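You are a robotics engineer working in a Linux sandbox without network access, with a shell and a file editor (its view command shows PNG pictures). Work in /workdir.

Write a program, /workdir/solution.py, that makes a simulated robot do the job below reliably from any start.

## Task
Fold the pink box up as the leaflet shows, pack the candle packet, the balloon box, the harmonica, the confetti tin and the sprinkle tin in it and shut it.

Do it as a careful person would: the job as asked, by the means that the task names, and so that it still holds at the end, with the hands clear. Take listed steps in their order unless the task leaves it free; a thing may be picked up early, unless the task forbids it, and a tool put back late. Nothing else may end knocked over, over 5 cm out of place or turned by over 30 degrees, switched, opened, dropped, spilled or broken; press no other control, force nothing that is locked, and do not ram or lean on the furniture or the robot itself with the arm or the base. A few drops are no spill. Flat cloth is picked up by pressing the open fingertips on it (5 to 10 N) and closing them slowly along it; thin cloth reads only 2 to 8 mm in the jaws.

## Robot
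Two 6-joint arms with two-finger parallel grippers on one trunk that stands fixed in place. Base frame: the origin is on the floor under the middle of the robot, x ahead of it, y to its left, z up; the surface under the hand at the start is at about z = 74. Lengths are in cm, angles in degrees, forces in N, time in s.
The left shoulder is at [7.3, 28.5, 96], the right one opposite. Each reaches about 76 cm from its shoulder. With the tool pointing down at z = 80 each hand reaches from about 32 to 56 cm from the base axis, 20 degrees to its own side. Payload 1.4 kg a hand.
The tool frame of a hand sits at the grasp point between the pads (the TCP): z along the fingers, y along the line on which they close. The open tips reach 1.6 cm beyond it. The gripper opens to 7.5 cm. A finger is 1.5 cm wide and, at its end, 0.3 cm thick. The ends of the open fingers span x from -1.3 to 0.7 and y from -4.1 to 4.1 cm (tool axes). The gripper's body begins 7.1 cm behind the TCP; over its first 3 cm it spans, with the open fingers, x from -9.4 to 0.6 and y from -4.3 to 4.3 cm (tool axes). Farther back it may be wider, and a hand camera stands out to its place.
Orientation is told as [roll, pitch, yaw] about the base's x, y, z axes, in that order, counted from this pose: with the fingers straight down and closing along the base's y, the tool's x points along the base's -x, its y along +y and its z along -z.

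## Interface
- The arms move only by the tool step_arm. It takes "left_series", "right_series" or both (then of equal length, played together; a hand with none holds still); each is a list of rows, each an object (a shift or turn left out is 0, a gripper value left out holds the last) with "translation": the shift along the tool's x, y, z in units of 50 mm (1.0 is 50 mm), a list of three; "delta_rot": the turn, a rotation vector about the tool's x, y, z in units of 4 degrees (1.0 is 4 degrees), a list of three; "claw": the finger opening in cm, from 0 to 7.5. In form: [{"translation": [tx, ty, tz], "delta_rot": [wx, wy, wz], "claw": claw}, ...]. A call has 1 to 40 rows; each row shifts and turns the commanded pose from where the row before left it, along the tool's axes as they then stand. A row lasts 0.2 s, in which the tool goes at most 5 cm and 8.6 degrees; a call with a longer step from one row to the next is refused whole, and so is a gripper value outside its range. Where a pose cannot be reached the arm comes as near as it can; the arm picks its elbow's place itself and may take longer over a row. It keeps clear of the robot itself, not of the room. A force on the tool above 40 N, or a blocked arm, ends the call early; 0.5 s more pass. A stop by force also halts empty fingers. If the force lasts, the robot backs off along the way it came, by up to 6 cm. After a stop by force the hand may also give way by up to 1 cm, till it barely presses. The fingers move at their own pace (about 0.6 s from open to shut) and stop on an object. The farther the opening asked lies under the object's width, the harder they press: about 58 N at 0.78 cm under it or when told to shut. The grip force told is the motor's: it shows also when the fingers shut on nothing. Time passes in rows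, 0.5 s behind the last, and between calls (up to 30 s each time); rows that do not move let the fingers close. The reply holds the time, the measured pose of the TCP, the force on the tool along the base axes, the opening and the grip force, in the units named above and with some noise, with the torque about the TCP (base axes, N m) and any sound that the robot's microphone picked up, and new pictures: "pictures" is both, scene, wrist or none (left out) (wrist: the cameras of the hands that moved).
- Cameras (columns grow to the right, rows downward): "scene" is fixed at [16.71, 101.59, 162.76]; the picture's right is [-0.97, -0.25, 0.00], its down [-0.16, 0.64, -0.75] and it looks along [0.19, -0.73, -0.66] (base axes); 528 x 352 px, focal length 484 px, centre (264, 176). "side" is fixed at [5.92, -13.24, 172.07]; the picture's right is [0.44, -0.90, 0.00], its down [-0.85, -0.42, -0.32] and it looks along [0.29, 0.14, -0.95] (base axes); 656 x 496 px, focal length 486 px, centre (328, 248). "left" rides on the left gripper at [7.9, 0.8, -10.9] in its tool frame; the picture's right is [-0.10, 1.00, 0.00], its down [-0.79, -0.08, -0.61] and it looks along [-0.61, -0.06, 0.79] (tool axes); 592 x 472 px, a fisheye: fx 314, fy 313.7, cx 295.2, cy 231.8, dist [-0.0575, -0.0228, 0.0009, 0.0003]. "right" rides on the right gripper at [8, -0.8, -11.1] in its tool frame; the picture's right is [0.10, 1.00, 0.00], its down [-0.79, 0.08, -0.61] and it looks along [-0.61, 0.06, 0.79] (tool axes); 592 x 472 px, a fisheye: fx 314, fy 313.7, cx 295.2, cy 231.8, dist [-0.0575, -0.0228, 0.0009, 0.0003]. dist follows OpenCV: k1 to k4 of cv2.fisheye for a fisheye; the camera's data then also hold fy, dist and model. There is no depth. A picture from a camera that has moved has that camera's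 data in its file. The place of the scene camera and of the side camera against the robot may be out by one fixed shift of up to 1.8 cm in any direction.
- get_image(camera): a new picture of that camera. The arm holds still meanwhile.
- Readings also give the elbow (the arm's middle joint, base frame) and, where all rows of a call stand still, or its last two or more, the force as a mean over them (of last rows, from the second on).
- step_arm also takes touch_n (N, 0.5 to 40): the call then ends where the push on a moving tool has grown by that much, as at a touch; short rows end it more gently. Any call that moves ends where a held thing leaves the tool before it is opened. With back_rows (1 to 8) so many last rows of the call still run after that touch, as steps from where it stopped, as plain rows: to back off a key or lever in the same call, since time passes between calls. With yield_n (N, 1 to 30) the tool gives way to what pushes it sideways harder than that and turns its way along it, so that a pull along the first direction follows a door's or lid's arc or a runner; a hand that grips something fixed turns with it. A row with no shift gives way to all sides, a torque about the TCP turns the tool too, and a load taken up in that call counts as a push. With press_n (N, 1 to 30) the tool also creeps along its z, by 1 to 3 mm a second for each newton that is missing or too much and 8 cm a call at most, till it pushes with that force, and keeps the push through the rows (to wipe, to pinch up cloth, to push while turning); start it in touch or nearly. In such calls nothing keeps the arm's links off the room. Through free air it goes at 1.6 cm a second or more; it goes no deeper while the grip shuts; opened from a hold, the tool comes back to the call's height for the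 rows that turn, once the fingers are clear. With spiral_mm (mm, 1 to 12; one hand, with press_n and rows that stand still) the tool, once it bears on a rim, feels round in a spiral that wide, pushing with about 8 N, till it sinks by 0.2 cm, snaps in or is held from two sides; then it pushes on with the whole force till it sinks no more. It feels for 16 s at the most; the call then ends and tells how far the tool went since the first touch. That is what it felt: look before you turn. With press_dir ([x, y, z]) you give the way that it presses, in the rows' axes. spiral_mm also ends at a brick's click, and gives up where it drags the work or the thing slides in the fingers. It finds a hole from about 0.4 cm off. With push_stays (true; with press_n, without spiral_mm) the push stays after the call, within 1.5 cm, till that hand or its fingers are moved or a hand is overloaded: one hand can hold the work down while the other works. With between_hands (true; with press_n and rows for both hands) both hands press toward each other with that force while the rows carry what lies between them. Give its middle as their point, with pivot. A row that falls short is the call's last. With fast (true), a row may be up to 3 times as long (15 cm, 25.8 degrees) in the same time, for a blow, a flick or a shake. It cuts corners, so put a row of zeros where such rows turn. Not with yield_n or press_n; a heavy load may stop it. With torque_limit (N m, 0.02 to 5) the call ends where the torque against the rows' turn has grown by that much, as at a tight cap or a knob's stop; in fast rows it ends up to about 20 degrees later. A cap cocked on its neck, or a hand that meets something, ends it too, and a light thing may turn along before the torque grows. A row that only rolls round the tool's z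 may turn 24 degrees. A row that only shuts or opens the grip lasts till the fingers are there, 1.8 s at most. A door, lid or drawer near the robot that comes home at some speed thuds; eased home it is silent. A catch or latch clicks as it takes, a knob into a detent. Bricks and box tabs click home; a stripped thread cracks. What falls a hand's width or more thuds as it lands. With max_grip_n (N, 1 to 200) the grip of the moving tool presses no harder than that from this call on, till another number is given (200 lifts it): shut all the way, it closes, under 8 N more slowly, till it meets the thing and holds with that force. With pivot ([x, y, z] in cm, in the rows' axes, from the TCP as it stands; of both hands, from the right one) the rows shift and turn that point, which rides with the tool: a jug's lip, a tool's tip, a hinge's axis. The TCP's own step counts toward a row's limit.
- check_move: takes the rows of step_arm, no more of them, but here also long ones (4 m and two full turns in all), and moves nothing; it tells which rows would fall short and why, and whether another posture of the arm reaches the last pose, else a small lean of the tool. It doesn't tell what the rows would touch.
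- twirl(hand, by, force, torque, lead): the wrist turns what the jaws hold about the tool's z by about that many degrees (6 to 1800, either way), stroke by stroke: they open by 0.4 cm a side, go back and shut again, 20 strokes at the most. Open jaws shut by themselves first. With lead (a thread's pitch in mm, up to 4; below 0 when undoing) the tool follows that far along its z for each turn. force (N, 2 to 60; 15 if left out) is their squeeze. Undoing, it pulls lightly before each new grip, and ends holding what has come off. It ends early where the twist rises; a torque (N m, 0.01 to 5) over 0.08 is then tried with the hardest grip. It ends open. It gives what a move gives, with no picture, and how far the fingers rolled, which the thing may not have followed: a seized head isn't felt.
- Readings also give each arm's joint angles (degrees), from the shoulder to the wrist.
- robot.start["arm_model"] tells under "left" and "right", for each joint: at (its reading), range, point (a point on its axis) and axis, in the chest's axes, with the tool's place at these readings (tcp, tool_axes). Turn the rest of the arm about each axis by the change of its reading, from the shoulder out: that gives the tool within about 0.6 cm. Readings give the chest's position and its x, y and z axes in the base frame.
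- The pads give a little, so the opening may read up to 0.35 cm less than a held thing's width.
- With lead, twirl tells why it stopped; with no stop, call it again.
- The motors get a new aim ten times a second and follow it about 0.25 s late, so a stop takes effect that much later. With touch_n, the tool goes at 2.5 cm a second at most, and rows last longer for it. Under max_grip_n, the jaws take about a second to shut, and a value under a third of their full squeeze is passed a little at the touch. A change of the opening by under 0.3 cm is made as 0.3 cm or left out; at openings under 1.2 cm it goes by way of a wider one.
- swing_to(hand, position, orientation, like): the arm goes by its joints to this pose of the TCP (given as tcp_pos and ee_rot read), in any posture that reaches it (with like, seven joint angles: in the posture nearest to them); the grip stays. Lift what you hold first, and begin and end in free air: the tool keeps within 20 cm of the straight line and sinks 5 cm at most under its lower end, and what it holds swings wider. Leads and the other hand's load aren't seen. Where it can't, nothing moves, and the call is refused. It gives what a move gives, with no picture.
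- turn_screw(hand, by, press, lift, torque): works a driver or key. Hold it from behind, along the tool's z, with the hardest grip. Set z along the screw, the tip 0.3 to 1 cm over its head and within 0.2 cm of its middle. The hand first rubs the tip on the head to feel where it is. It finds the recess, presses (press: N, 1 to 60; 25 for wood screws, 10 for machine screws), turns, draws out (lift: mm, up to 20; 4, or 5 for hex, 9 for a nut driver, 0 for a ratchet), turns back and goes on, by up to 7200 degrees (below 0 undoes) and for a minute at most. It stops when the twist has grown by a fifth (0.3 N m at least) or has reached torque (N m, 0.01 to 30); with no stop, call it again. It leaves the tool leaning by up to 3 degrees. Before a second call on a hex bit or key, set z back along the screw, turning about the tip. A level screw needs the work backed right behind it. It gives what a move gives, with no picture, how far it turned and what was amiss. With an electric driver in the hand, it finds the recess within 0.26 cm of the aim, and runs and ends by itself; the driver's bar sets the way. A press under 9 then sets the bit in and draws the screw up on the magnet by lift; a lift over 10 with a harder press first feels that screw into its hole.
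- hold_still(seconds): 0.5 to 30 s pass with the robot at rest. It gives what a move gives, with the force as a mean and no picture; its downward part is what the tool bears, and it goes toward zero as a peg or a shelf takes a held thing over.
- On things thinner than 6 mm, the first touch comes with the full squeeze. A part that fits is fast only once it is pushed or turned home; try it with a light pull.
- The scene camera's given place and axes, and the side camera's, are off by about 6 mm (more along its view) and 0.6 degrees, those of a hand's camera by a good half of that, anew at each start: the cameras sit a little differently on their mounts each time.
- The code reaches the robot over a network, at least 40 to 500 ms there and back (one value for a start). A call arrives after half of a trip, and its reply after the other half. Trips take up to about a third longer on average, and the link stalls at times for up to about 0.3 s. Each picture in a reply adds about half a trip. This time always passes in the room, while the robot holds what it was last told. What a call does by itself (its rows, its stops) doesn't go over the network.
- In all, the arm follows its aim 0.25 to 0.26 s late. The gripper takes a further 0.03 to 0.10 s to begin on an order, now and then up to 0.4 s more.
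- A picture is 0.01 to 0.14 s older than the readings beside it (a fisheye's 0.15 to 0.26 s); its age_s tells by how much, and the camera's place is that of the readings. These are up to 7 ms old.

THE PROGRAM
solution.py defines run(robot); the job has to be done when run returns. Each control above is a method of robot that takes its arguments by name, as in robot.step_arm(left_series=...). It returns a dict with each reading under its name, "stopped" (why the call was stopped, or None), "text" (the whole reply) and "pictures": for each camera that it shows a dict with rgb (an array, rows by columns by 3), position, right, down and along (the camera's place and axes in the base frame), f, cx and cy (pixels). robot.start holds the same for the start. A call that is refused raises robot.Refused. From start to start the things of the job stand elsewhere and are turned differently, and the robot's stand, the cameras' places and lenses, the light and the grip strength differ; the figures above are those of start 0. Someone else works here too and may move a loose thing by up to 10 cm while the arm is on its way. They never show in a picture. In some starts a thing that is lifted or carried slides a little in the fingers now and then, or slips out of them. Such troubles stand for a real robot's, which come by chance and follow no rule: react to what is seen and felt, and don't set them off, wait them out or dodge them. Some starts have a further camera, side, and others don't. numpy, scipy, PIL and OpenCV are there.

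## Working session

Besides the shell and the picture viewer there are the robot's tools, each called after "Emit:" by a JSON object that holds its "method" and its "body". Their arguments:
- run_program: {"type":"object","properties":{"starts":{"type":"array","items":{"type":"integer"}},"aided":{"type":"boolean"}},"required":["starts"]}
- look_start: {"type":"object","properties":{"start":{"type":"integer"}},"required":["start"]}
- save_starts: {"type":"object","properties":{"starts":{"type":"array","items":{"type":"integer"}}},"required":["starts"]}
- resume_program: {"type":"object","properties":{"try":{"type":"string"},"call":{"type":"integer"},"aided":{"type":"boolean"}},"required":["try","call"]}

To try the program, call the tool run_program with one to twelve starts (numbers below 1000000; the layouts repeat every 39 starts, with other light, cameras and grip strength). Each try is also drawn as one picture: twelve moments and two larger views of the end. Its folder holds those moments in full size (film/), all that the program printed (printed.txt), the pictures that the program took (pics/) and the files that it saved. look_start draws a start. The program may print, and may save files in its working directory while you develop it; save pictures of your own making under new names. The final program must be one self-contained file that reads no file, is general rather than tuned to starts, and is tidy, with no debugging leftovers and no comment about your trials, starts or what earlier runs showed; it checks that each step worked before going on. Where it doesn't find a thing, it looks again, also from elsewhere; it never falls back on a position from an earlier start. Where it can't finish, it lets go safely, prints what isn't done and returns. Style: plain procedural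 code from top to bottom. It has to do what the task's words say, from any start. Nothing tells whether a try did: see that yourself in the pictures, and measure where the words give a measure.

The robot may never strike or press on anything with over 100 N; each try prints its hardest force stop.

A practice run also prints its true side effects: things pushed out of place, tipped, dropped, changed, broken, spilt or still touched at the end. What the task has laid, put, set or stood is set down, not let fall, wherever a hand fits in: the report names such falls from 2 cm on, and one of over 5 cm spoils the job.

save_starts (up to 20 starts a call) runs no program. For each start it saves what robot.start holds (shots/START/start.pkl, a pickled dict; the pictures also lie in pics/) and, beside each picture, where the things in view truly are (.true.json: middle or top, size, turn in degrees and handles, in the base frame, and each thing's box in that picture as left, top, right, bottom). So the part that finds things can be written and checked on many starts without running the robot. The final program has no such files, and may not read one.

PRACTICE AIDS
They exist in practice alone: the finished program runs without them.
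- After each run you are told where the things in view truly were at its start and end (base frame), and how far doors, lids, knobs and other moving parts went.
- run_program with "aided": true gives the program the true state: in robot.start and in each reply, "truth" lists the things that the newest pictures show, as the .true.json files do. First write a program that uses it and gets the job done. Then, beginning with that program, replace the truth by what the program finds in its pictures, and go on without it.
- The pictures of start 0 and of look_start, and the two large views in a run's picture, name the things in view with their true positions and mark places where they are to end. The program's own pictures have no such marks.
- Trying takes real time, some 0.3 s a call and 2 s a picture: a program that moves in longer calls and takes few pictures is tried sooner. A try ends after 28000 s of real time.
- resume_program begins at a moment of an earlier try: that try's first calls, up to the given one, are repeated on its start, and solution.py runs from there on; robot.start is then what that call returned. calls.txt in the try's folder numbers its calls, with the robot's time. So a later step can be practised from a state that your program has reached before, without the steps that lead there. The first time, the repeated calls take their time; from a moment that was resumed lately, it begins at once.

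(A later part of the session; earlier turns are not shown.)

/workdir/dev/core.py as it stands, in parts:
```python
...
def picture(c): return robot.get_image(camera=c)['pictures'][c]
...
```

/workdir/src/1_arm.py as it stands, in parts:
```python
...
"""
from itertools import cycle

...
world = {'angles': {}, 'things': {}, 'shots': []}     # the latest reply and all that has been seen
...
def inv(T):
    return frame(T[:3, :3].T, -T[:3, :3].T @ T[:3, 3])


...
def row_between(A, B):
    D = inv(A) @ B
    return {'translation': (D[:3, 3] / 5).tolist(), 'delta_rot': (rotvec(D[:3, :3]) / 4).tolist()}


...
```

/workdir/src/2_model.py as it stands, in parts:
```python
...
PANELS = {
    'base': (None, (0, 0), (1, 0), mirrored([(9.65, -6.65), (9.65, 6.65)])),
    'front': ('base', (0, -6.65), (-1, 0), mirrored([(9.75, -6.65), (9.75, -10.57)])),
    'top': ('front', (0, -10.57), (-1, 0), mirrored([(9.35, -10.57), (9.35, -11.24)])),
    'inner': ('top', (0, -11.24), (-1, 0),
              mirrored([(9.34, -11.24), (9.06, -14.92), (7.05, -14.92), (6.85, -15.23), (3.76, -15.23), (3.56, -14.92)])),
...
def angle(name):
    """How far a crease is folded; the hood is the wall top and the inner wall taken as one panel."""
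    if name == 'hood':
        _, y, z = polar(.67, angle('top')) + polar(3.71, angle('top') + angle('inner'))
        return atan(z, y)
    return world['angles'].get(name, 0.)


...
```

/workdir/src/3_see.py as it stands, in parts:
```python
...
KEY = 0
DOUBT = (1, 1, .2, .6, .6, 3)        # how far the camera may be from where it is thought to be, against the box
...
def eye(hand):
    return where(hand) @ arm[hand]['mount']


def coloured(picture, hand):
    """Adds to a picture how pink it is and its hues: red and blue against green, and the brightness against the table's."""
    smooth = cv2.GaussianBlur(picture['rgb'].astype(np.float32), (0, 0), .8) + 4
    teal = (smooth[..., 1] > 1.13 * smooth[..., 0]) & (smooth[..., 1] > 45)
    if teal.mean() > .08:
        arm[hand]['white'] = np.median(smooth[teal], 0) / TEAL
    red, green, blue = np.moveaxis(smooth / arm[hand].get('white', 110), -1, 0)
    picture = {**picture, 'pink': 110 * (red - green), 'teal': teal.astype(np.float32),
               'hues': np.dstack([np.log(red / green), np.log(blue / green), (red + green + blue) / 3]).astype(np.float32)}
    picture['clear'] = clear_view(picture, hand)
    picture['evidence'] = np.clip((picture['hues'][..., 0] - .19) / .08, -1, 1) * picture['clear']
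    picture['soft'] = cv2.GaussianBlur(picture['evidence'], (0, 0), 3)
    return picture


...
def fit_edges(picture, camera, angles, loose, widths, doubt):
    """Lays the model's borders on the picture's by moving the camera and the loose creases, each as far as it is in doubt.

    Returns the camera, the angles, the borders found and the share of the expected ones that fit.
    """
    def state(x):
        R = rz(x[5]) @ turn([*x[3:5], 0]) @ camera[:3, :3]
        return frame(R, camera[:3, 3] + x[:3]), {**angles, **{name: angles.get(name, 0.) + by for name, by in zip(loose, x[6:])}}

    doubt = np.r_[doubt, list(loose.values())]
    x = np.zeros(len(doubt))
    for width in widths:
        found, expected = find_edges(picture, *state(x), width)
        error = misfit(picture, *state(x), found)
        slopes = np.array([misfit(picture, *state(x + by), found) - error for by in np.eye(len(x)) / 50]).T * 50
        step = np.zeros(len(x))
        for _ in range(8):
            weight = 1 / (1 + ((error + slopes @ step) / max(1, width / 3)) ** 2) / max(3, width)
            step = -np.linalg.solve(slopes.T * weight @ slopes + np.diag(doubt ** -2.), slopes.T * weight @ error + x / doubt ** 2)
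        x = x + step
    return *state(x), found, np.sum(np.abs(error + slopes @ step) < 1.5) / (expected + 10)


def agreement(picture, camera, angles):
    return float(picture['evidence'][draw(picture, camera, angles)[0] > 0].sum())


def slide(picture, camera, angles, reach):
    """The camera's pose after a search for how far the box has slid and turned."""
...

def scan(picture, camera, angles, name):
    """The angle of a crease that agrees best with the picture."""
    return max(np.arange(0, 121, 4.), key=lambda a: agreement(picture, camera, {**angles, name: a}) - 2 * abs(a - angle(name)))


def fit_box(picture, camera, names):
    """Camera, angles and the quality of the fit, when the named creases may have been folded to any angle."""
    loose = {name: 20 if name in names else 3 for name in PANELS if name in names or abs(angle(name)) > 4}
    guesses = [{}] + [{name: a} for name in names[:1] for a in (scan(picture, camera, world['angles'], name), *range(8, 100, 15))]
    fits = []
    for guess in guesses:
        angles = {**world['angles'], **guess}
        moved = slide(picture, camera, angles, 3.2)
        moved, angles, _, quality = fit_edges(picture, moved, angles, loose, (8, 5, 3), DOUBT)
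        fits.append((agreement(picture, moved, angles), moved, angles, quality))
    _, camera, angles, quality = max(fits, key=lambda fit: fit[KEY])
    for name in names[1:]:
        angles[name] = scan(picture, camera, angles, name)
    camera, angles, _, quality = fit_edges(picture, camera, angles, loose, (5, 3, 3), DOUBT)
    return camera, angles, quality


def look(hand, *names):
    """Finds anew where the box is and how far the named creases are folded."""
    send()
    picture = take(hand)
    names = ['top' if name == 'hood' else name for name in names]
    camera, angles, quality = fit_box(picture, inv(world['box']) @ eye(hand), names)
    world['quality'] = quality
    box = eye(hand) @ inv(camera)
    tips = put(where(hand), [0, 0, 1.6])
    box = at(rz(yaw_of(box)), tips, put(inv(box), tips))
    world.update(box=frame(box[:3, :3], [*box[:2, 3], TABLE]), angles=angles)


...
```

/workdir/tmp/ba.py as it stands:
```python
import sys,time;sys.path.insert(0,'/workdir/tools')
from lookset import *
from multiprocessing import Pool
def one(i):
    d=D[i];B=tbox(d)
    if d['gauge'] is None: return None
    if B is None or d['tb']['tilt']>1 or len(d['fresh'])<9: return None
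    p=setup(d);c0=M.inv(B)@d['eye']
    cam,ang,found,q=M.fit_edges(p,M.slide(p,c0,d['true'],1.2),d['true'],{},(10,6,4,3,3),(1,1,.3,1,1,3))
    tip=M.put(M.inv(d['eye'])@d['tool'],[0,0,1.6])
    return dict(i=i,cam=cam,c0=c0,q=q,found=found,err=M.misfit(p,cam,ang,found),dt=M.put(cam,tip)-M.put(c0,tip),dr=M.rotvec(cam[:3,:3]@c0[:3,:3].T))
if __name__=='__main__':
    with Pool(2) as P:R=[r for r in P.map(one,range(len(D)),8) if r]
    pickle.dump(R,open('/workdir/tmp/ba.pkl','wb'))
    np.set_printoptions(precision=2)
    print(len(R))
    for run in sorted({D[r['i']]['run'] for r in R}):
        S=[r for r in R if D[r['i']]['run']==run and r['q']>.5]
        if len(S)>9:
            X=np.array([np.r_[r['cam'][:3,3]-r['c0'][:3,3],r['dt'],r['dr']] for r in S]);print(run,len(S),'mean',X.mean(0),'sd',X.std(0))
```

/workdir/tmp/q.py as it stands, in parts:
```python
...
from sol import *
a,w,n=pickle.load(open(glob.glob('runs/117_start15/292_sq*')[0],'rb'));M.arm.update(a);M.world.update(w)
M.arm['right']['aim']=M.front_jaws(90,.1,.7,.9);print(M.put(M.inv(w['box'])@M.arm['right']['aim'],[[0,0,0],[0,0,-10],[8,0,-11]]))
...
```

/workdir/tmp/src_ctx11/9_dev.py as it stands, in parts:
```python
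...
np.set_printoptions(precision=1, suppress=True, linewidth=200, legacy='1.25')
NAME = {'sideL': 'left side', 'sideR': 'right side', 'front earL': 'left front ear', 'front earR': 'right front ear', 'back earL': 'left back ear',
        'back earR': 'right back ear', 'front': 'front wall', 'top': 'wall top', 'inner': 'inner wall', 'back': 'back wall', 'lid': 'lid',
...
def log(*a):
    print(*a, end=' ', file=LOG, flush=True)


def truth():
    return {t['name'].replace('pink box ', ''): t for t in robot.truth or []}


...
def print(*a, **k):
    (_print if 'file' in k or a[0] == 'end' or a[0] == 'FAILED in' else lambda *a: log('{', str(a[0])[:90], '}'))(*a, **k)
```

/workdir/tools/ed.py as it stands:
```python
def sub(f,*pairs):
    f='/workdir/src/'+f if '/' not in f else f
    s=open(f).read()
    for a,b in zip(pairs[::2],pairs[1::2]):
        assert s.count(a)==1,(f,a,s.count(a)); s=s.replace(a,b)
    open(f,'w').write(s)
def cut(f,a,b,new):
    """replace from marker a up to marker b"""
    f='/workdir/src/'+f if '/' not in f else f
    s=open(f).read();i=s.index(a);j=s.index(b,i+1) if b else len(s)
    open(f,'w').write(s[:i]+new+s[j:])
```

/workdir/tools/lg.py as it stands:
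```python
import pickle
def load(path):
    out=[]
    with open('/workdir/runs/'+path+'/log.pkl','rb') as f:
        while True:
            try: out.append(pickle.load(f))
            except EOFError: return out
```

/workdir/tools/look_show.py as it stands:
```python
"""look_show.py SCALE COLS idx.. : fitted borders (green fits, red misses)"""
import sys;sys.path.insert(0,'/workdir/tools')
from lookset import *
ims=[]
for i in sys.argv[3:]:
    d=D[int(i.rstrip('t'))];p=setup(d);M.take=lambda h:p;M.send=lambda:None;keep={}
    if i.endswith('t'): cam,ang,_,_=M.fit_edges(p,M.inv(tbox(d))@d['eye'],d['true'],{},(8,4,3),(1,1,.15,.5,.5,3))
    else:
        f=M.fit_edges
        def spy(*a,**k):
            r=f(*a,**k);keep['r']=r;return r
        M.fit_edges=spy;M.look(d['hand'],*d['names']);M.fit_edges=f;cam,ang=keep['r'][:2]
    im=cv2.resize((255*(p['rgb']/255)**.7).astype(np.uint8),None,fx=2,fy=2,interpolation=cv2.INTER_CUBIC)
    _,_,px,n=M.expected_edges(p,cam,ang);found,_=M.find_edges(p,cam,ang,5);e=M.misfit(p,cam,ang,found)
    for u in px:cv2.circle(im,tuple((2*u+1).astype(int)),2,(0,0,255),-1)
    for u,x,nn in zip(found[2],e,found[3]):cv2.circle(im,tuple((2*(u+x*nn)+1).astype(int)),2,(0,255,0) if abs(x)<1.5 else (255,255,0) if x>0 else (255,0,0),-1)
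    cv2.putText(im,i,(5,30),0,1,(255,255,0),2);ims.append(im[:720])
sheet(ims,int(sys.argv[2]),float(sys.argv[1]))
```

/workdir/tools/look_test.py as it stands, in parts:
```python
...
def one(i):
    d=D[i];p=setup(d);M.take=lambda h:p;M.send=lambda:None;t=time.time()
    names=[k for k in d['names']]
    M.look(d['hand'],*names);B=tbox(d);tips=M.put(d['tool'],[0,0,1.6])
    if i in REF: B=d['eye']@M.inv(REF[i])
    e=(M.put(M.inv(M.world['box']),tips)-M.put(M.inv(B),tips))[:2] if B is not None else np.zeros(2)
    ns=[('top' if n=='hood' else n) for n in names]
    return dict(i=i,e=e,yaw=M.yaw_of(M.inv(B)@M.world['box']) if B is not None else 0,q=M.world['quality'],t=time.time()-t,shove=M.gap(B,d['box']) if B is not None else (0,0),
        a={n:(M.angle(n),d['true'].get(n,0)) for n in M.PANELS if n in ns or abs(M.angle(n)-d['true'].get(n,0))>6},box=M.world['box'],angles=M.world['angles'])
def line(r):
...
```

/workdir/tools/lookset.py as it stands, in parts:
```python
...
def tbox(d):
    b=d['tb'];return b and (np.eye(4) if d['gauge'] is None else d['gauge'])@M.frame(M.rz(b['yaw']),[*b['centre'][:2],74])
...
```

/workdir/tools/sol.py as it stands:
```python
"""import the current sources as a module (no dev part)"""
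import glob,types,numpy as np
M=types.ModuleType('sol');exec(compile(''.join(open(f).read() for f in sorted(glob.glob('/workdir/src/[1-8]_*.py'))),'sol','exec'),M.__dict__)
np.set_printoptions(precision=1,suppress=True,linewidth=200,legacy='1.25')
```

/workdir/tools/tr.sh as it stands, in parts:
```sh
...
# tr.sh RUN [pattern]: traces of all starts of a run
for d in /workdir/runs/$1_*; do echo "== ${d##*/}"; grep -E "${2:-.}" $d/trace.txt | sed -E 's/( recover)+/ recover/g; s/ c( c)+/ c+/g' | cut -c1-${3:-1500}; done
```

```bash
cd /workdir && export OMP_NUM_THREADS=1 OPENBLAS_NUM_THREADS=1; X="M.KEY=3" python tools/look_test.py "d['gauge'] is not None and d['step'] in ('raise_sides','crease_hood','crease_lid','fold_front_ears')" .5 4.5 40; python tools/look_show.py .44 3 542t 542 543 464 464t 375
```

```text
394 t 0.6 pos mm [0.2 0.6 8. ] ang [0.8 2.2 6.1] q [64.9 74.5 85.1]
11 bad
154 116/32 312 l e=0.06,-0.24 y-0.7 q0.88 sh0.2/0 sideL=82/89 wingL=-3/0
161 116/32 338 l e=-0.07,-0.06 y0.2 q0.61 sh0.3/1 wingR=5/0
464 117/31 163 l e=0.62,-0.03 y0.1 q0.76 sh0.5/1 sideL=64/55
491 117/31 329 l e=0.06,-0.17 y-0.7 q0.89 sh0.2/1 sideL=82/89
496 117/31 350 l e=0.16,0.10 y-0.1 q0.73 sh0.3/1 wingL=84/92
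497 117/31 352 l e=0.30,0.25 y-0.4 q0.74 sh0.2/1 wingR=8/0
540 117/8 100 l e=-1.32,-0.24 y-1.8 q0.73 sh1.1/1 
542 117/8 105 l e=-1.31,-0.00 y-1.2 q0.71 sh1.1/1 
544 117/8 110 l e=-1.42,-0.14 y-1.5 q0.71 sh1.2/1 
545 117/8 112 l e=-0.76,-0.10 y-1.1 q0.66 sh0.9/1 
546 117/8 115 l e=-1.31,0.03 y-1.1 q0.69 sh1.2/1 
```

View /workdir/tmp/a.png

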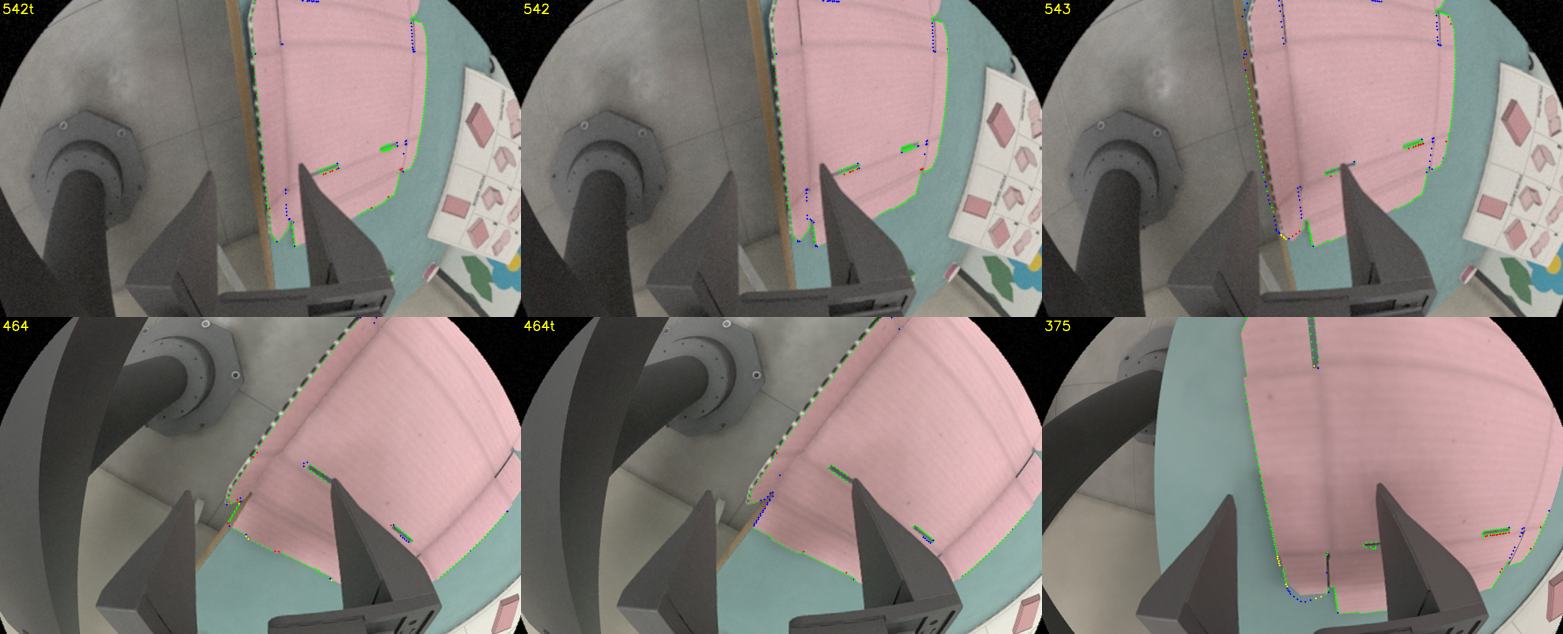

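```bash
cd /workdir && python - <<'E'
import sys;sys.path.insert(0,'tools')
from ed import *
sub('3_see.py',"np.clip((picture['hues'][..., 0] - .19) / .08, -1, 1) * picture['clear']","np.clip(np.minimum(np.log(red / green) - .19, np.log(blue / green) + .13) / .08, -1, 1) * picture['clear']",
"KEY = 0\n","","""        moved, angles, _, quality = fit_edges(picture, moved, angles, loose, (8, 5, 3), DOUBT)
        fits.append((agreement(picture, moved, angles), moved, angles, quality))
    _, camera, angles, quality = max(fits, key=lambda fit: fit[KEY])
""","""        fits.append(fit_edges(picture, moved, angles, loose, (8, 5, 3), DOUBT))
    camera, angles, _, _ = max(fits, key=lambda fit: fit[3])
""")
E
export OMP_NUM_THREADS=1 OPENBLAS_NUM_THREADS=1; python tmp/ba.py | head -1; python tools/look_test.py "d['gauge'] is not None and d['step'] in ('raise_sides','crease_hood','crease_lid','fold_front_ears')" .4 4.5 40;  python tools/look_test.py "d['gauge'] is not None and d['step'] in ('raise_back','place_box','shut')" .25 5 40
```

```text
526
394 t 0.6 pos mm [0.2 0.6 3.3] ang [0.8 2.1 4.6] q [67.8 74.6 85.1]
6 bad
154 116/32 312 l e=0.06,-0.24 y-0.7 q0.88 sh0.2/0 sideL=82/89 wingL=-3/0
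161 116/32 338 l e=-0.07,-0.06 y0.2 q0.61 sh0.3/1 wingR=5/0
283 117/13 115 l e=0.01,-0.45 y0.6 q0.75 sh1.3/1 
491 117/31 329 l e=0.06,-0.17 y-0.7 q0.89 sh0.2/1 sideL=82/89
496 117/31 350 l e=0.16,0.10 y-0.1 q0.73 sh0.3/1 wingL=84/92
497 117/31 352 l e=0.30,0.25 y-0.4 q0.74 sh0.2/1 wingR=8/0
48 t 0.6 pos mm [1.2 4.4 9.5] ang [ 7.9 41.2 91. ] q [42.4 51.3 65.3]
23 bad
173 116/32 385 l e=-0.11,0.31 y0.6 q0.70 sh0.2/0 
174 116/32 392 l e=-0.07,-0.25 y-0.3 q0.69 sh0.1/1 
178 116/32 410 l e=0.03,-0.02 y0.3 q0.61 sh0.2/1 lid=-3/-0 flap=48/36
179 116/32 412 l e=0.03,-0.02 y0.0 q0.85 sh0.2/0 back=17/12 lid=-9/-1 flap=46/36
180 116/32 415 l e=0.97,0.38 y0.9 q0.81 sh0.3/1 front=95/89 back=78/42 lid=98/7 flap=40/48
184 116/32 494 l e=0.02,-0.01 y0.3 q0.80 sh0.2/0 back=51/41 lid=-7/7
186 116/32 527 r e=0.02,0.07 y0.2 q0.52 sh1.7/3 back=51/85 lid=39/51 flap=40/-2
187 116/32 529 r e=-0.22,0.83 y-0.2 q0.43 sh0.0/0 back=92/85
188 116/32 535 l e=0.02,0.17 y-0.6 q0.52 sh0.2/0 back=59/51 lid=40/51
189 116/32 540 r e=-0.27,0.34 y1.3 q0.56 sh0.0/0 back=85/51 lid=63/88 flap=-2/32
190 116/32 567 r e=-0.12,0.23 y0.2 q0.57 sh0.2/1 back=11/34 lid=66/40 flap=33/61
191 116/32 569 r e=-0.08,0.62 y0.1 q0.42 sh0.1/1 back=90/34
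192 116/32 575 l e=-0.15,0.06 y-0.1 q0.61 sh0.4/0 back=97/33 lid=80/40
193 116/32 580 r e=-0.13,0.18 y1.0 q0.50 sh0.4/1 back=85/33 lid=63/40
196 116/32 618 l e=-0.20,-0.23 y-0.1 q0.47 sh0.3/0 back=48/32 lid=20/39
197 116/32 623 r e=-0.04,0.19 y-0.1 q0.45 sh1.0/3 back=82/32 back earR=91/110
198 116/32 651 r e=0.03,0.07 y0.5 q0.66 sh0.8/0 lid=105/96 flap=57/83 back earR=91/110
507 117/31 391 l e=0.06,-0.10 y0.1 q0.65 sh0.4/0 back earR=0/91
509 117/31 400 l e=-0.32,0.10 y0.2 q0.66 sh0.2/1 
510 117/31 402 l e=-0.46,-0.05 y-0.3 q0.74 sh0.0/0 
513 117/31 415 l e=0.15,0.00 y0.1 q0.71 sh0.3/1 back earL=36/92
515 117/31 421 l e=0.06,0.07 y0.0 q0.57 sh0.2/1 lid=-4/0 flap=55/46
517 117/31 426 l e=0.16,0.84 y0.1 q0.81 sh0.6/1 front=99/89 back=6/42 lid=49/8
```

```bash
cd /workdir && python - <<'E'
import sys;sys.path.insert(0,'tools')
from ed import *
sub('3_see.py',"""    Returns the camera, the angles, the borders found and the share of the expected ones that fit.
""","""    Returns the camera, the angles, the borders found, and how many of the expected ones fit and do not fit.
""","    return *state(x), found, np.sum(np.abs(error + slopes @ step) < 1.5) / (expected + 10)\n",
"    hits = np.sum(np.abs(error + slopes @ step) < 1.5)\n    return *state(x), found, hits, expected - hits\n")
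cut('3_see.py',"def scan(","def look(",'''def scan(picture, camera, angles, names):
    """The angles, with those of one or two creases set as they agree best with the picture."""
    trials = [dict(zip(names, values)) for values in product(np.arange(0, 121, 4. * len(names)), repeat=len(names))]
    return {**angles, **max(trials, key=lambda trial: agreement(picture, camera, {**angles, **trial})
                            - 2 * sum(abs(a - angle(name)) for name, a in trial.items()))}


def fit_box(picture, camera, names):
    """Camera and angles, when the named creases may have been folded to any angle, and the counts of borders that fit and do not."""
    loose = {name: 20 if name in names else 3 for name in PANELS if name in names or abs(angle(name)) > 4}
    guesses = [world['angles']]
    if names:
        guesses += [scan(picture, camera, world['angles'], names[:2])] + [{**world['angles'], names[0]: a} for a in range(8, 100, 15)]
    fits = [fit_edges(picture, slide(picture, camera, angles, 3.2), angles, loose, (8, 5, 3), DOUBT) for angles in guesses]
    camera, angles, _, hits, misses = max(fits, key=lambda fit: fit[3] - .7 * fit[4])
    for name in names:
        fits.append(fit_edges(picture, camera, scan(picture, camera, angles, [name]), loose, (5, 3, 3), DOUBT))
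        camera, angles, _, hits, misses = max(fits, key=lambda fit: fit[3] - .7 * fit[4])
    camera, angles, _, hits, misses = fit_edges(picture, camera, angles, loose, (3, 3), DOUBT)
    return camera, angles, hits, misses


''')
sub('3_see.py',"    camera, angles, quality = fit_box(picture, inv(world['box']) @ eye(hand), names)\n    world['quality'] = quality\n","    camera, angles, hits, misses = fit_box(picture, inv(world['box']) @ eye(hand), names)\n    world['quality'] = hits / (hits + misses + 10)\n")
sub('1_arm.py',"from itertools import cycle","from itertools import cycle, product")
sub('/workdir/tmp/ba.py',"cam,ang,found,q=M.fit_edges(","cam,ang,found,h,m=M.fit_edges(","    tip=M.put","    q=h/(h+m+10);tip=M.put")
sub('/workdir/tools/look_show.py',"cam,ang,_,_=","cam,ang,*_=")
sub('/workdir/tools/look_test.py',"for n in M.PANELS if n in ns or abs(M.angle(n)-d['true'].get(n,0))>6}","for n in d['fresh'] if n in ns or abs(M.angle(n)-d['true'].get(n,0))>6}",
"    names=[k for k in d['names']]\n","""    names=[k for k in d['names']];T=d['true']
    if d['step']=='close_front' and 'front' in names and 'real' not in d:
        names=['front']
        if T['front']>75:
            M.world['angles'].update({'front':87,'front earL':105,'front earR':105})
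            if T['sideL']>68: M.world['angles'].update({'sideL':78,'front earL':93});names=['sideL']
            if T['sideR']>70: M.world['angles'].update({'sideR':80,'front earR':92});names=['sideR']
            if T['inner']>70: M.world['angles'].update({'sideR':88,'sideL':88,'front earL':90,'front earR':90,'front':90,'top':80,'inner':100});names=['front']
    if names==['back','lid'] and d['step']=='raise_back' and T['back']>30: M.world['angles'].update(back=45,lid=10)
""")
E
export OMP_NUM_THREADS=1 OPENBLAS_NUM_THREADS=1; python tools/look_test.py "d['gauge'] is not None and d['step'] in ('close_front','raise_back','place_box')" .3 7 50
```

```text
135 t 0.8 pos mm [ 0.9  5.5 12.7] ang [ 2.2 20.4 75.1] q [53.6 60.2 85.8]
42 bad
89 116/3 302 l e=0.02,0.63 y0.1 q0.53 sh0.6/1 top=80/70 inner=100/108 front=98/90
90 116/3 308 l e=1.06,0.23 y-0.0 q0.60 sh1.1/1 top=67/42 inner=104/52 sideL=87/68 front=47/52 front earR=86/74 sideR=87/66 front earL=86/73
93 116/3 322 l e=0.34,-0.03 y-0.1 q0.85 sh0.4/1 top=40/28 sideR=63/56
96 116/3 372 l e=0.00,-0.02 y-0.1 q0.74 sh0.3/2 top=29/17 inner=49/60 sideL=65/58 front earR=91/70 front earL=105/71
98 116/3 384 l e=0.06,-0.02 y0.0 q0.85 sh0.4/1 sideR=67/54
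101 116/3 427 l e=-0.15,0.31 y-0.4 q0.84 sh0.3/2 sideR=70/59
143 116/32 270 l e=0.09,0.61 y-0.3 q0.55 sh0.4/1 top=80/74 front=99/90
144 116/32 277 l e=0.16,0.69 y-0.3 q0.58 sh0.0/0 top=79/90 inner=100/88 front=99/89
172 116/32 383 l e=0.15,-0.15 y0.1 q0.71 sh0.2/1 back earR=0/91
173 116/32 385 l e=-0.12,0.32 y0.6 q0.71 sh0.2/0 
179 116/32 412 l e=0.02,0.03 y-0.0 q0.87 sh0.2/0 top=84/90 lid=-10/-1 flap=46/36
180 116/32 415 l e=0.15,-0.14 y0.1 q0.76 sh0.3/1 lid=38/7 back=18/42
255 117/10 329 l e=-0.12,0.63 y0.3 q0.57 sh0.3/1 front=98/89
256 117/10 336 l e=-0.11,0.68 y0.1 q0.53 sh0.0/0 top=79/91 inner=100/88 front=98/89
314 117/13 289 l e=0.64,0.34 y-0.1 q0.67 sh0.4/2 top=61/38 inner=4/59 sideL=79/66 front=47/52 front earR=94/74 sideR=80/68 front earL=93/77
315 117/13 293 l e=-0.02,-0.02 y-0.1 q0.63 sh0.2/1 front=78/52
316 117/13 296 r e=0.83,1.05 y-0.1 q0.86 sh0.3/0 front=63/52
317 117/13 305 l e=0.12,-0.05 y-0.1 q0.88 sh0.2/1 top=37/27 inner=58/50
320 117/13 347 l e=-0.02,0.21 y-0.1 q0.93 sh0.4/1 front earR=85/76
321 117/13 351 l e=-0.01,-0.13 y-0.5 q0.84 sh0.3/1 inner=53/62 front=66/53
322 117/13 354 r e=0.95,0.94 y-0.3 q0.86 sh0.3/1 front=62/52
323 117/13 363 l e=0.18,-0.07 y-0.1 q0.88 sh0.2/1 top=37/26 inner=61/52
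326 117/13 403 l e=0.20,1.02 y-0.1 q0.66 sh0.6/2 top=27/37 inner=53/62 front=71/53 front earR=89/77 front earL=89/79
367 117/15 309 l e=0.07,0.12 y0.0 q0.78 sh0.6/2 top=69/40 inner=2/56 front=43/53 front earR=94/74 sideR=80/68 front earL=95/74
368 117/15 313 l e=0.03,-0.02 y-0.1 q0.62 sh0.2/1 front=78/53
369 117/15 316 r e=0.20,0.29 y-0.0 q0.88 sh0.2/1 front=55/52
370 117/15 325 l e=0.09,-0.01 y0.0 q0.84 sh0.2/1 top=40/28 inner=55/48 front=76/84
373 117/15 363 l e=-0.02,0.23 y-0.1 q0.92 sh0.8/2 front earR=85/75 front earL=84/76
426 117/23 188 r e=0.16,0.29 y0.3 q0.85 sh0.5/1 top=73/57 front=-6/5
430 117/23 255 l e=0.03,0.70 y0.0 q0.55 sh0.4/1 top=80/71 front=98/89
431 117/23 259 l e=-0.00,0.71 y-0.0 q0.56 sh0.2/0 top=79/71 front=99/89
432 117/23 261 l e=0.07,0.02 y0.1 q0.65 sh0.2/0 top=80/71
433 117/23 264 r e=-0.63,-0.93 y0.0 q0.69 sh1.1/0 top=70/46 inner=103/55 sideL=88/67 front=38/48 front earL=89/77
434 117/23 273 l e=0.11,-0.12 y-0.1 q0.89 sh0.2/1 top=44/32 inner=55/47 sideR=72/58
482 117/31 302 l e=-0.01,0.67 y-0.3 q0.56 sh0.2/1 front=98/90
483 117/31 306 l e=-0.15,0.08 y-0.3 q0.59 sh0.1/0 top=78/91 inner=100/88
507 117/31 391 l e=0.06,-0.09 y0.1 q0.68 sh0.4/0 back earR=0/91
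509 117/31 400 l e=-0.32,0.06 y0.0 q0.67 sh0.2/1 
510 117/31 402 l e=-0.46,-0.03 y-0.2 q0.74 sh0.0/0 
511 117/31 406 l e=-0.06,-0.37 y-1.2 q0.65 sh0.2/0 
513 117/31 415 l e=0.15,0.01 y0.2 q0.71 sh0.3/1 back earL=18/92
517 117/31 426 l e=0.18,0.10 y0.1 q0.78 sh0.6/1 lid=39/8 back=17/42
```

```bash
cd /workdir && cat > /tmp/p.py <<'E'
import sys;sys.path.insert(0,'/workdir/tools')
from ed import *
sub('/workdir/tools/look_show.py',"    if i.endswith('t'): cam,ang,*_=M.fit_edges(p,M.inv(tbox(d))@d['eye'],d['true'],{},(8,4,3),(1,1,.15,.5,.5,3))\n",
"    if i.endswith('t'): cam,ang,*_=M.fit_edges(p,M.inv(tbox(d))@d['eye'],d['true'],{},(8,4,3),(1,1,.15,.5,.5,3))\n    elif i.endswith('r'):\n        r={r['i']:r for r in pickle.load(open('/workdir/tmp/look_res.pkl','rb'))}[int(i[:-1])];cam,ang,*_=M.fit_edges(p,M.inv(r['box'])@d['eye'],r['angles'],{},(4,3),(1,1,.2,.6,.6,3))\n","i.rstrip('t')","i.rstrip('tr')")
E
python /tmp/p.py; python tools/look_show.py .44 3 256t 256r 180t 180r 316t 316r 510t 510r 90t
```

```text
(no output)
```

View /workdir/tmp/a.png

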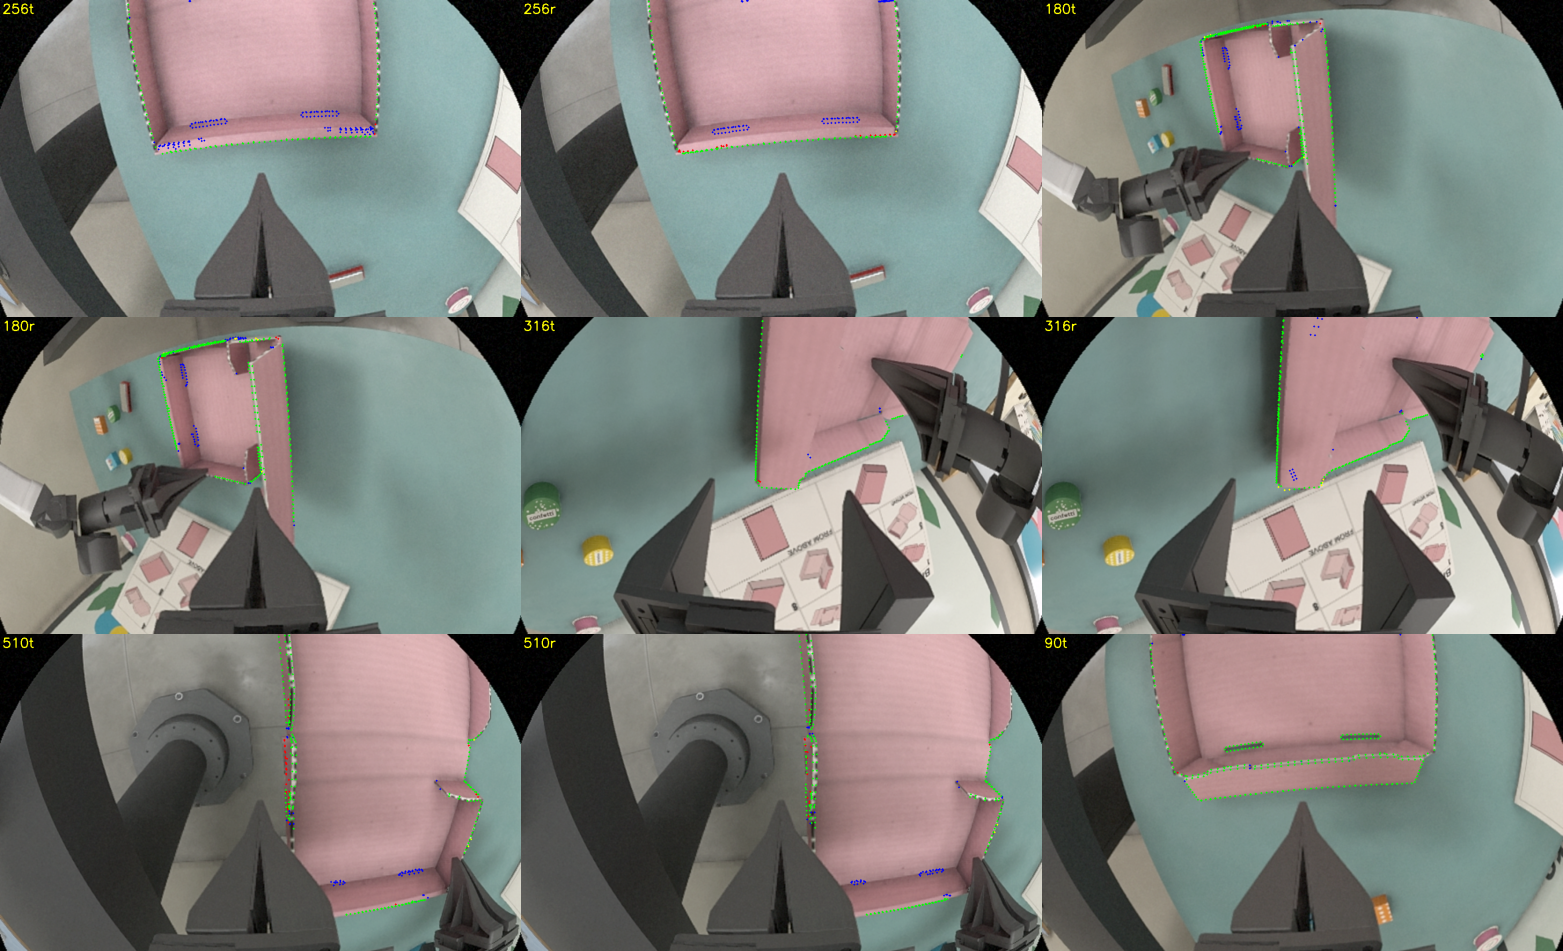

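```bash
cd /workdir && for s in 13 15 23 10 31; do echo "== $s"; grep CLOSE_FRONT runs/117_start$s/trace.txt | sed -E 's/ c( c)+/ c+/g' | cut -c1-520; done; python tools/w.py 117_start23 168 188 fr,top,feL,feR,sL,sR right
```

```text
== 13
CLOSE_FRONT 198: carry(sideL) [200 sL=53 @41,28/-3] [203 sL=54 @41,14/1] c+ anchor [225 fr=0 top? in? @41,14/1] raise_front [228 fr=0 top=45 in=2 @41,14/1] swing(right) >93 stand_near_side [243 fr=87 top=48 in=3 sL=51 sR=53 feL=104 feR=104 @41,14/1] stand_far_side [250 fr=87 top=48 in=4 sL=76 sR=53 feL=94 feR=104 @41,14/1] [257 fr=87 top=48 in=4 sL=76 sR=76 feL=94 feR=94 @41,14/1] roll_hood swing(left) >218 >218 squeeze_front <STOP 275 stopped in row 5 (right hand): the held thing left the tool; the comma> press_ho
== 15
CLOSE_FRONT 204: carry(sideL) [206 sL=54 @41,29/-2] [209 sL=55 @42,15/1] c+ anchor [231 fr=0 top? in? @42,15/1] raise_front [234 fr=0 top=47 in=1 @42,14/1] swing(right) <STOP 240 stopped in row 5 (right hand): the arm was blocked (hand on something > { locking the front wall: stopped in row 5 (right hand): the arm was blocked (hand on someth } recover anchor [246 fr=6 top=48 in=1 @42,17/1] [248 fr=6 top=48 in=1 @42,17/1] raise_front [251 fr=6 top=48 in=1 @42,17/1] swing(right) >97 stand_near_side [268 fr=87 top=49 
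== 23
CLOSE_FRONT 145: carry(sideL) [147 sL=54 @39,29/2] [150 sL=56 @40,15/3] c+ anchor [170 fr=0 top? in? @40,15/3] raise_front [173 fr=0 top=57 in=1 @40,15/3] swing(right) <STOP 179 stopped in row 5 (right hand): the arm was blocked (hand on something > { locking the front wall: stopped in row 5 (right hand): the arm was blocked (hand on someth } recover anchor [185 fr=5 top=57 in=1 @40,17/3] raise_front [188 fr=5 top=57 in=1 @40,17/3] swing(right) >104 stand_near_side [206 fr=88 top=49 in=1 sL=52 sR=52 feL=105 feR=105
== 10
CLOSE_FRONT 216: carry(sideL) [218 sL=53 @41,28/0] [221 sL=54 @41,14/1] c+ anchor [243 fr=-0 top? in? @41,14/1] raise_front [246 fr=0 top=55 in=1 @41,14/1] swing(right) <STOP 251 stopped in row 5 (right hand): the arm was blocked (hand on something > { locking the front wall: stopped in row 5 (right hand): the arm was blocked (hand on someth } recover anchor [257 fr=6 top=55 in=1 @41,16/1] raise_front [260 fr=6 top=55 in=1 @41,16/1] swing(right) >84 stand_near_side [279 fr=88 top=49 in=1 sL=51 sR=54 feL=106 feR=106
== 31
CLOSE_FRONT 201: carry(sideL) [203 sL=53 @38,29/-2] [206 sL=55 @39,15/1] c+ anchor [228 fr=0 top? in? @39,15/1] raise_front [231 fr=0 top=53 in=1 @39,14/1] swing(right) >79 stand_near_side [248 fr=89 top=48 in=1 sL=53 sR=56 feL=107 feR=107 @40,15/1] stand_far_side [255 fr=89 top=48 in=1 sL=76 sR=56 feL=97 feR=106 @40,15/1] [262 fr=89 top=48 in=1 sL=76 sR=81 feL=97 feR=93 @40,15/1] roll_hood swing(left) >218 >218 squeeze_front <STOP 288 stopped in row 5 (right hand): the held thing left the tool; the comma> press_ho
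168 sL=56 sR=55 @39.5,15.2/3 r-8.4,-52.7,16.3 F0,0,0 w7.5  
169 fr=0 feL=57 feR=58 sL=56 sR=55 @39.5,15.2/3  
171 fr=0 feL=57 sL=56 sR=55 @39.6,15.1/3  
172 fr=0 top=57 feL=57 sL=56 @39.6,15.1/3 r-0.5,-11.0,9.3 F-1,0,-1 w7.5  
174 fr=0 top=57 feL=57 feR=58 sL=56 @39.6,15.1/3 r-0.5,-9.3,2.4 F1,1,0 w7.5  
175 fr=0 top=57 feL=57 feR=58 sL=56 @39.6,15.1/3 r-0.1,-9.0,2.7 F1,1,-1 w7.5  
176 fr=0 top=57 feL=57 feR=58 sL=56 @39.6,15.1/3 r-0.3,-9.2,2.6 F0,-1,1 w7.5  
177 fr=1 top=59 feL=57 feR=58 sL=56 @39.6,15.1/3 r-0.2,-7.6,2.9 F1,7,0 w7.5  
178 fr=6 top=59 feL=57 feR=58 sL=56 @39.6,15.1/3 r-0.2,-7.5,3.1 F0,3,2 w7.5  
179 fr=5 top=60 feL=57 feR=57 sL=56 @39.7,15.3/3 r-0.4,-7.9,3.4 F0,0,0 w7.5 t hand): the arm was blocked (hand on  
180 fr=5 top=58 feL=57 feR=57 sL=56 @39.6,15.6/3  
181 fr=5 top=58 feL=57 feR=57 sL=56 @39.6,15.6/3  
182 fr=5 top=57 feL=57 feR=57 sL=56 sR=55 @39.5,17.0/3 r-0.0,-9.4,11.7 F0,-1,2 w7.5  
183 fr=5 top=57 feL=57 feR=57 sL=56 sR=55 @39.5,17.0/3  
184 fr=5 top=57 feL=57 feR=57 sL=56 sR=55 @39.5,17.0/3  
186 fr=5 top=57 sL=56 sR=55 @39.5,17.0/3  
187 fr=5 top=57 feL=57 sL=56 @39.5,17.0/3 r-0.3,-11.2,9.1 F-1,-2,0 w7.5  
```

```bash
cd /workdir && grep CREASE_LID runs/117_start10/trace.txt | cut -c1-420; python tools/w.py 117_start10 340 362 flap,back,lid left; grep CREASE_LID runs/117_start31/trace.txt | cut -c1-200;  python tools/w.py 117_start31 308 320 flap,back,lid left
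```

```text
CREASE_LID 336: carry(sideL) [338 sL=89 @41,16/2] [341 sL=89 @40,14/0] [343 flap=0 @40,14/0] [345 flap=0 @40,14/0] prise(flap) [351 flap=0 @40,14/0] prise(flap) [357 flap=0 @40,14/0] prise(flap) [363 flap=0 @40,14/0] prise(flap) [372 flap=0 @41,14/0] prise(flap) [380 flap=0 @41,15/0] prise(flap) [389 flap=0 @41,15/0] prise(flap) [397 flap=0 @41,15/0] prise(flap) [406 flap=0 @41,15/0] prise(flap) [415 flap=0 @41,15/1]
340 back=-0 @40.5,14.1/0 l-10.1,0.0,7.5 F1,0,0 w2.7  
342 flap=0 back=-0 lid=0 @40.5,14.1/0 l-0.3,24.4,7.4 F1,0,1 w7.5  
344 flap=0 back=-0 lid=0 @40.5,14.1/0 l-0.1,24.5,2.7 F0,1,0 w7.5  
346 flap=0 back=-0 lid=0 @40.5,14.1/0 l-0.1,24.3,1.0 F0,0,0 w5.1  
347 flap=0 back=-0 lid=-0 @40.5,14.1/0 l-0.2,24.4,-0.4 F-1,2,-24 w5.0  
348 flap=0 back=-0 lid=0 @40.5,14.2/0 l-0.2,23.9,-0.4 F-1,-1,-22 w4.3  
349 flap=0 back=-0 lid=0 @40.5,14.2/0 l-0.2,24.2,2.6 F2,-1,0 w7.5  
350 flap=0 back=-0 lid=0 @40.5,14.2/0 l-0.2,24.2,2.7 F2,0,-1 w7.5  
352 flap=0 back=-0 lid=0 @40.5,14.2/0 l-0.3,24.3,1.0 F1,1,0 w5.1  
353 flap=0 back=-0 lid=-0 @40.5,14.2/0 l-0.5,24.5,-0.4 F1,1,-24 w5.1  
354 flap=0 back=-0 lid=-0 @40.5,14.3/0 l-0.5,23.8,-0.4 F-1,-1,-22 w4.2  
355 flap=0 back=-0 lid=0 @40.5,14.2/0 l-0.2,24.3,2.6 F2,0,0 w7.5  
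356 flap=0 back=-0 lid=0 @40.5,14.2/0 l-0.2,24.3,2.6 F1,0,0 w7.5  
358 flap=0 back=-0 lid=0 @40.5,14.2/0 l-0.2,24.3,1.0 F1,0,-1 w5.1  
359 flap=0 back=-0 lid=0 @40.5,14.2/0 l-0.3,24.5,-0.4 F-1,1,-25 w5.1  
360 flap=0 back=-0 lid=-0 @40.5,14.3/0 l-0.3,23.8,-0.4 F-1,0,-22 w4.2  
361 flap=0 back=-0 lid=0 @40.5,14.3/0 l-0.1,24.2,2.7 F1,1,0 w7.5  
362 flap=0 back=-0 lid=0 @40.5,14.3/0 l-0.0,24.2,2.7 F0,1,1 w7.5  
CREASE_LID 306: [308 flap=0 @39,15/2] [310 flap=0 @39,15/2] prise(flap) [316 flap=11 @39,15/2] stroke(flap) >50 [319 flap=19 @39,14/2] stroke(flap) >103 [322 flap=49 @39,14/2] stroke(flap) >106 [325 f
309 flap=0 back=-0 lid=0 @39.2,14.6/2 l-0.3,24.4,2.5 F0,0,-1 w7.5  
311 flap=0 back=-0 lid=0 @39.2,14.6/2 l-0.3,24.3,0.9 F1,1,0 w5.1  
312 flap=0 back=-0 lid=-0 @39.2,14.6/2 l-0.3,24.4,-0.1 F-1,2,-27 w5.1  
313 flap=0 back=-0 lid=-0 @39.2,14.7/2 l-0.4,23.8,-0.1 F0,-1,-25 w4.2  
314 flap=11 back=-0 lid=0 @39.2,14.6/2 l-0.3,24.3,2.6 F1,1,-1 w7.5  
315 flap=11 back=-0 lid=0 @39.2,14.6/2 l-0.3,24.3,2.5 F1,0,0 w7.5  
317 flap=11 back=-0 lid=-0 @39.2,14.6/2 l-0.4,23.1,-0.0 F-1,0,-26 w7.2  
318 flap=19 back=-0 lid=0 @39.2,14.5/2 l-0.4,23.4,2.5 F0,0,1 w7.5  
320 flap=19 back=-0 lid=-0 @39.2,14.5/2 l-0.4,23.2,-0.0 F0,1,-26 w7.0  
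```

```bash
cd /workdir && python - <<'E'
import sys;sys.path.insert(0,'tools')
from lg import load
from sol import *
for run,n in (('117_start23',179),('117_start15',240),('117_start10',251)):
    for e in load(run):
        if e[0]=='call' and n-2<=e[1]<=n:
            r=e[4];t={x['name'].replace('pink box ',''):x for x in r['truth']}
            print(run,e[1],len(e[3]['right_series']),'rows; front',t['front wall']['now'],r['right_joint angles'],r['right_contact_force'],np.sum([x['translation'] for x in e[3]['right_series']],0)*5,(r['stopped'] or '')[24:330] if run[-2:]=='23' else '')
for run,a,b in (('117_start13',232,238),('117_start31',235,242),('117_start23',192,200)):
    for e in load(run):
        if e[0]=='call' and a<=e[1]<=b and 'right_series' in e[3]:
            r=e[4];t={x['name'].replace('pink box ',''):x for x in r['truth']}
            print(run,e[1],'front',*[t.get(k,{}).get('now') for k in ('front wall','wall top','left front ear','left side')],r['right_contact_force'],np.sum([x['translation'] for x in e[3]['right_series']],0)*5)
E
```

```text
117_start23 177 6 rows; front 0.6 [45.2, 36.5, 0.0, 117.8, -22.2, 88.5, 50.3] [-1.2, -7.5, 0.1] [-0.3  5.8  0.4] 
117_start23 178 5 rows; front 6.2 [46.4, 36.3, 0.0, 114.1, -15.2, 91.4, 49.2] [0.5, -3.4, -2.3] [-0.8 -0.3 -0.1] 
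117_start23 179 5 rows; front 4.7 [47.8, 36.4, 0.0, 109.3, -6.0, 95.2, 48.8] [0.3, 0.1, 0.4] [-0.6  4.6 -0.2] hand): the arm was blocked (hand on something outside); the commanded pose is now the measured one
117_start15 238 6 rows; front 2.3 [43.6, 38.5, 0.0, 113.7, -20.6, 91.0, 49.7] [-0.7, -6.0, -0.4] [0.2 6.1 0.3] 
117_start15 239 5 rows; front 7.8 [45.0, 38.4, 0.0, 110.2, -14.2, 94.2, 48.5] [1.2, -2.0, -2.5] [-0.9 -0.3 -0.2] 
117_start15 240 5 rows; front 6.9 [46.2, 38.4, 0.0, 105.8, -5.5, 98.0, 48.2] [-0.2, 0.0, 0.1] [-0.6  4.7 -0.4] 
117_start10 249 6 rows; front 3.1 [43.0, 37.9, 0.0, 114.0, -18.7, 89.6, 48.5] [1.2, -4.8, -1.1] [0.3 5.  0.2] 
117_start10 250 5 rows; front 8.0 [44.2, 37.9, 0.0, 110.7, -12.6, 92.5, 47.1] [0.4, -2.6, -2.4] [-0.9 -0.3 -0.2] 
117_start10 251 5 rows; front 6.0 [45.8, 37.6, 0.0, 107.0, -5.0, 97.1, 47.0] [0.1, 0.1, -0.3] [-0.8  4.8 -0.4] 
117_start13 232 front 24.4 53.5 61.8 53.7 [0.7, -5.6, -2.7] [-0.6  4.5 -0.4]
117_start13 233 front 67.7 51.2 83.4 51.8 [-1.3, -4.8, 1.1] [ 1.8 -0.1  1.1]
117_start13 234 front 88.2 47.0 104.4 52.0 [-0.6, -5.9, 6.0] [ 2.8 -1.1  2.1]
117_start13 235 front 43.5 45.5 62.2 51.8 [-0.7, 0.8, 0.5] [-1.5 -8.4  0.3]
117_start13 236 front 43.5 45.5 62.2 51.8 [-0.6, -1.2, 0.0] [0.7 2.6 0.9]
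117_start13 237 front 66.7 41.5 78.1 51.5 [-1.7, -4.2, 0.7] [-0.7  3.8 -0. ]
117_start13 238 front 87.1 37.9 98.6 51.4 [-2.3, -6.1, 1.5] [0.5 1.6 0.7]
117_start31 235 front 6.8 56.9 59.7 55.1 [-0.2, -3.7, -2.7] [-0.9 -0.4 -0.3]
117_start31 236 front 19.2 68.8 59.7 55.1 [-0.7, -6.1, -3.2] [-0.9  4.5 -0.5]
117_start31 237 front 41.8 68.9 65.9 53.3 [0.2, -7.7, 1.5] [ 1.7 -0.   1. ]
117_start31 238 front 46.6 68.9 70.8 52.9 [-0.4, -9.0, 2.8] [ 1.7 -0.4  1.2]
117_start31 239 front 66.3 69.1 91.2 52.8 [-0.4, -8.4, 7.3] [1.  1.2 0.4]
117_start31 240 front 24.0 52.2 59.9 53.1 [-0.5, -0.5, 0.5] [ -0.9 -10.1   0.8]
117_start31 241 front 25.5 52.2 59.9 53.1 [-1.0, -2.4, 1.3] [0.5 2.8 0.6]
117_start31 242 front 51.1 50.4 64.7 53.0 [-1.4, -6.4, 2.3] [-1.   4.3 -0.2]
117_start23 192 front 5.2 57.0 56.7 55.5 [-1.1, -4.5, -0.9] [-0.3  6.1  0.4]
117_start23 193 front 13.6 57.0 56.7 55.5 [1.1, -3.3, -3.0] [-0.8 -0.2 -0.1]
117_start23 194 front 36.4 57.0 56.7 55.5 [0.9, -6.5, -2.7] [0.1 3.8 0.3]
117_start23 195 front 45.9 57.0 62.9 53.7 [-0.4, -7.4, -0.8] [ 2.  -0.5  1.4]
117_start23 196 front 50.5 57.0 67.8 53.0 [0.8, -8.6, 3.1] [0.9 1.  0.6]
117_start23 197 front 99.2 46.8 121.3 53.4 [0.9, -5.2, 2.6] [1.1 1.1 0.5]
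117_start23 198 front 48.6 46.8 61.9 51.4 [-0.4, -0.7, 0.3] [ -1.8 -10.8   0. ]
117_start23 199 front 48.6 46.8 61.9 51.4 [-0.6, -1.4, 0.8] [0.8 2.8 0.8]
117_start23 200 front 70.2 46.8 83.6 51.4 [-3.1, -6.3, 0.5] [-0.6  3.8  0.4]
```

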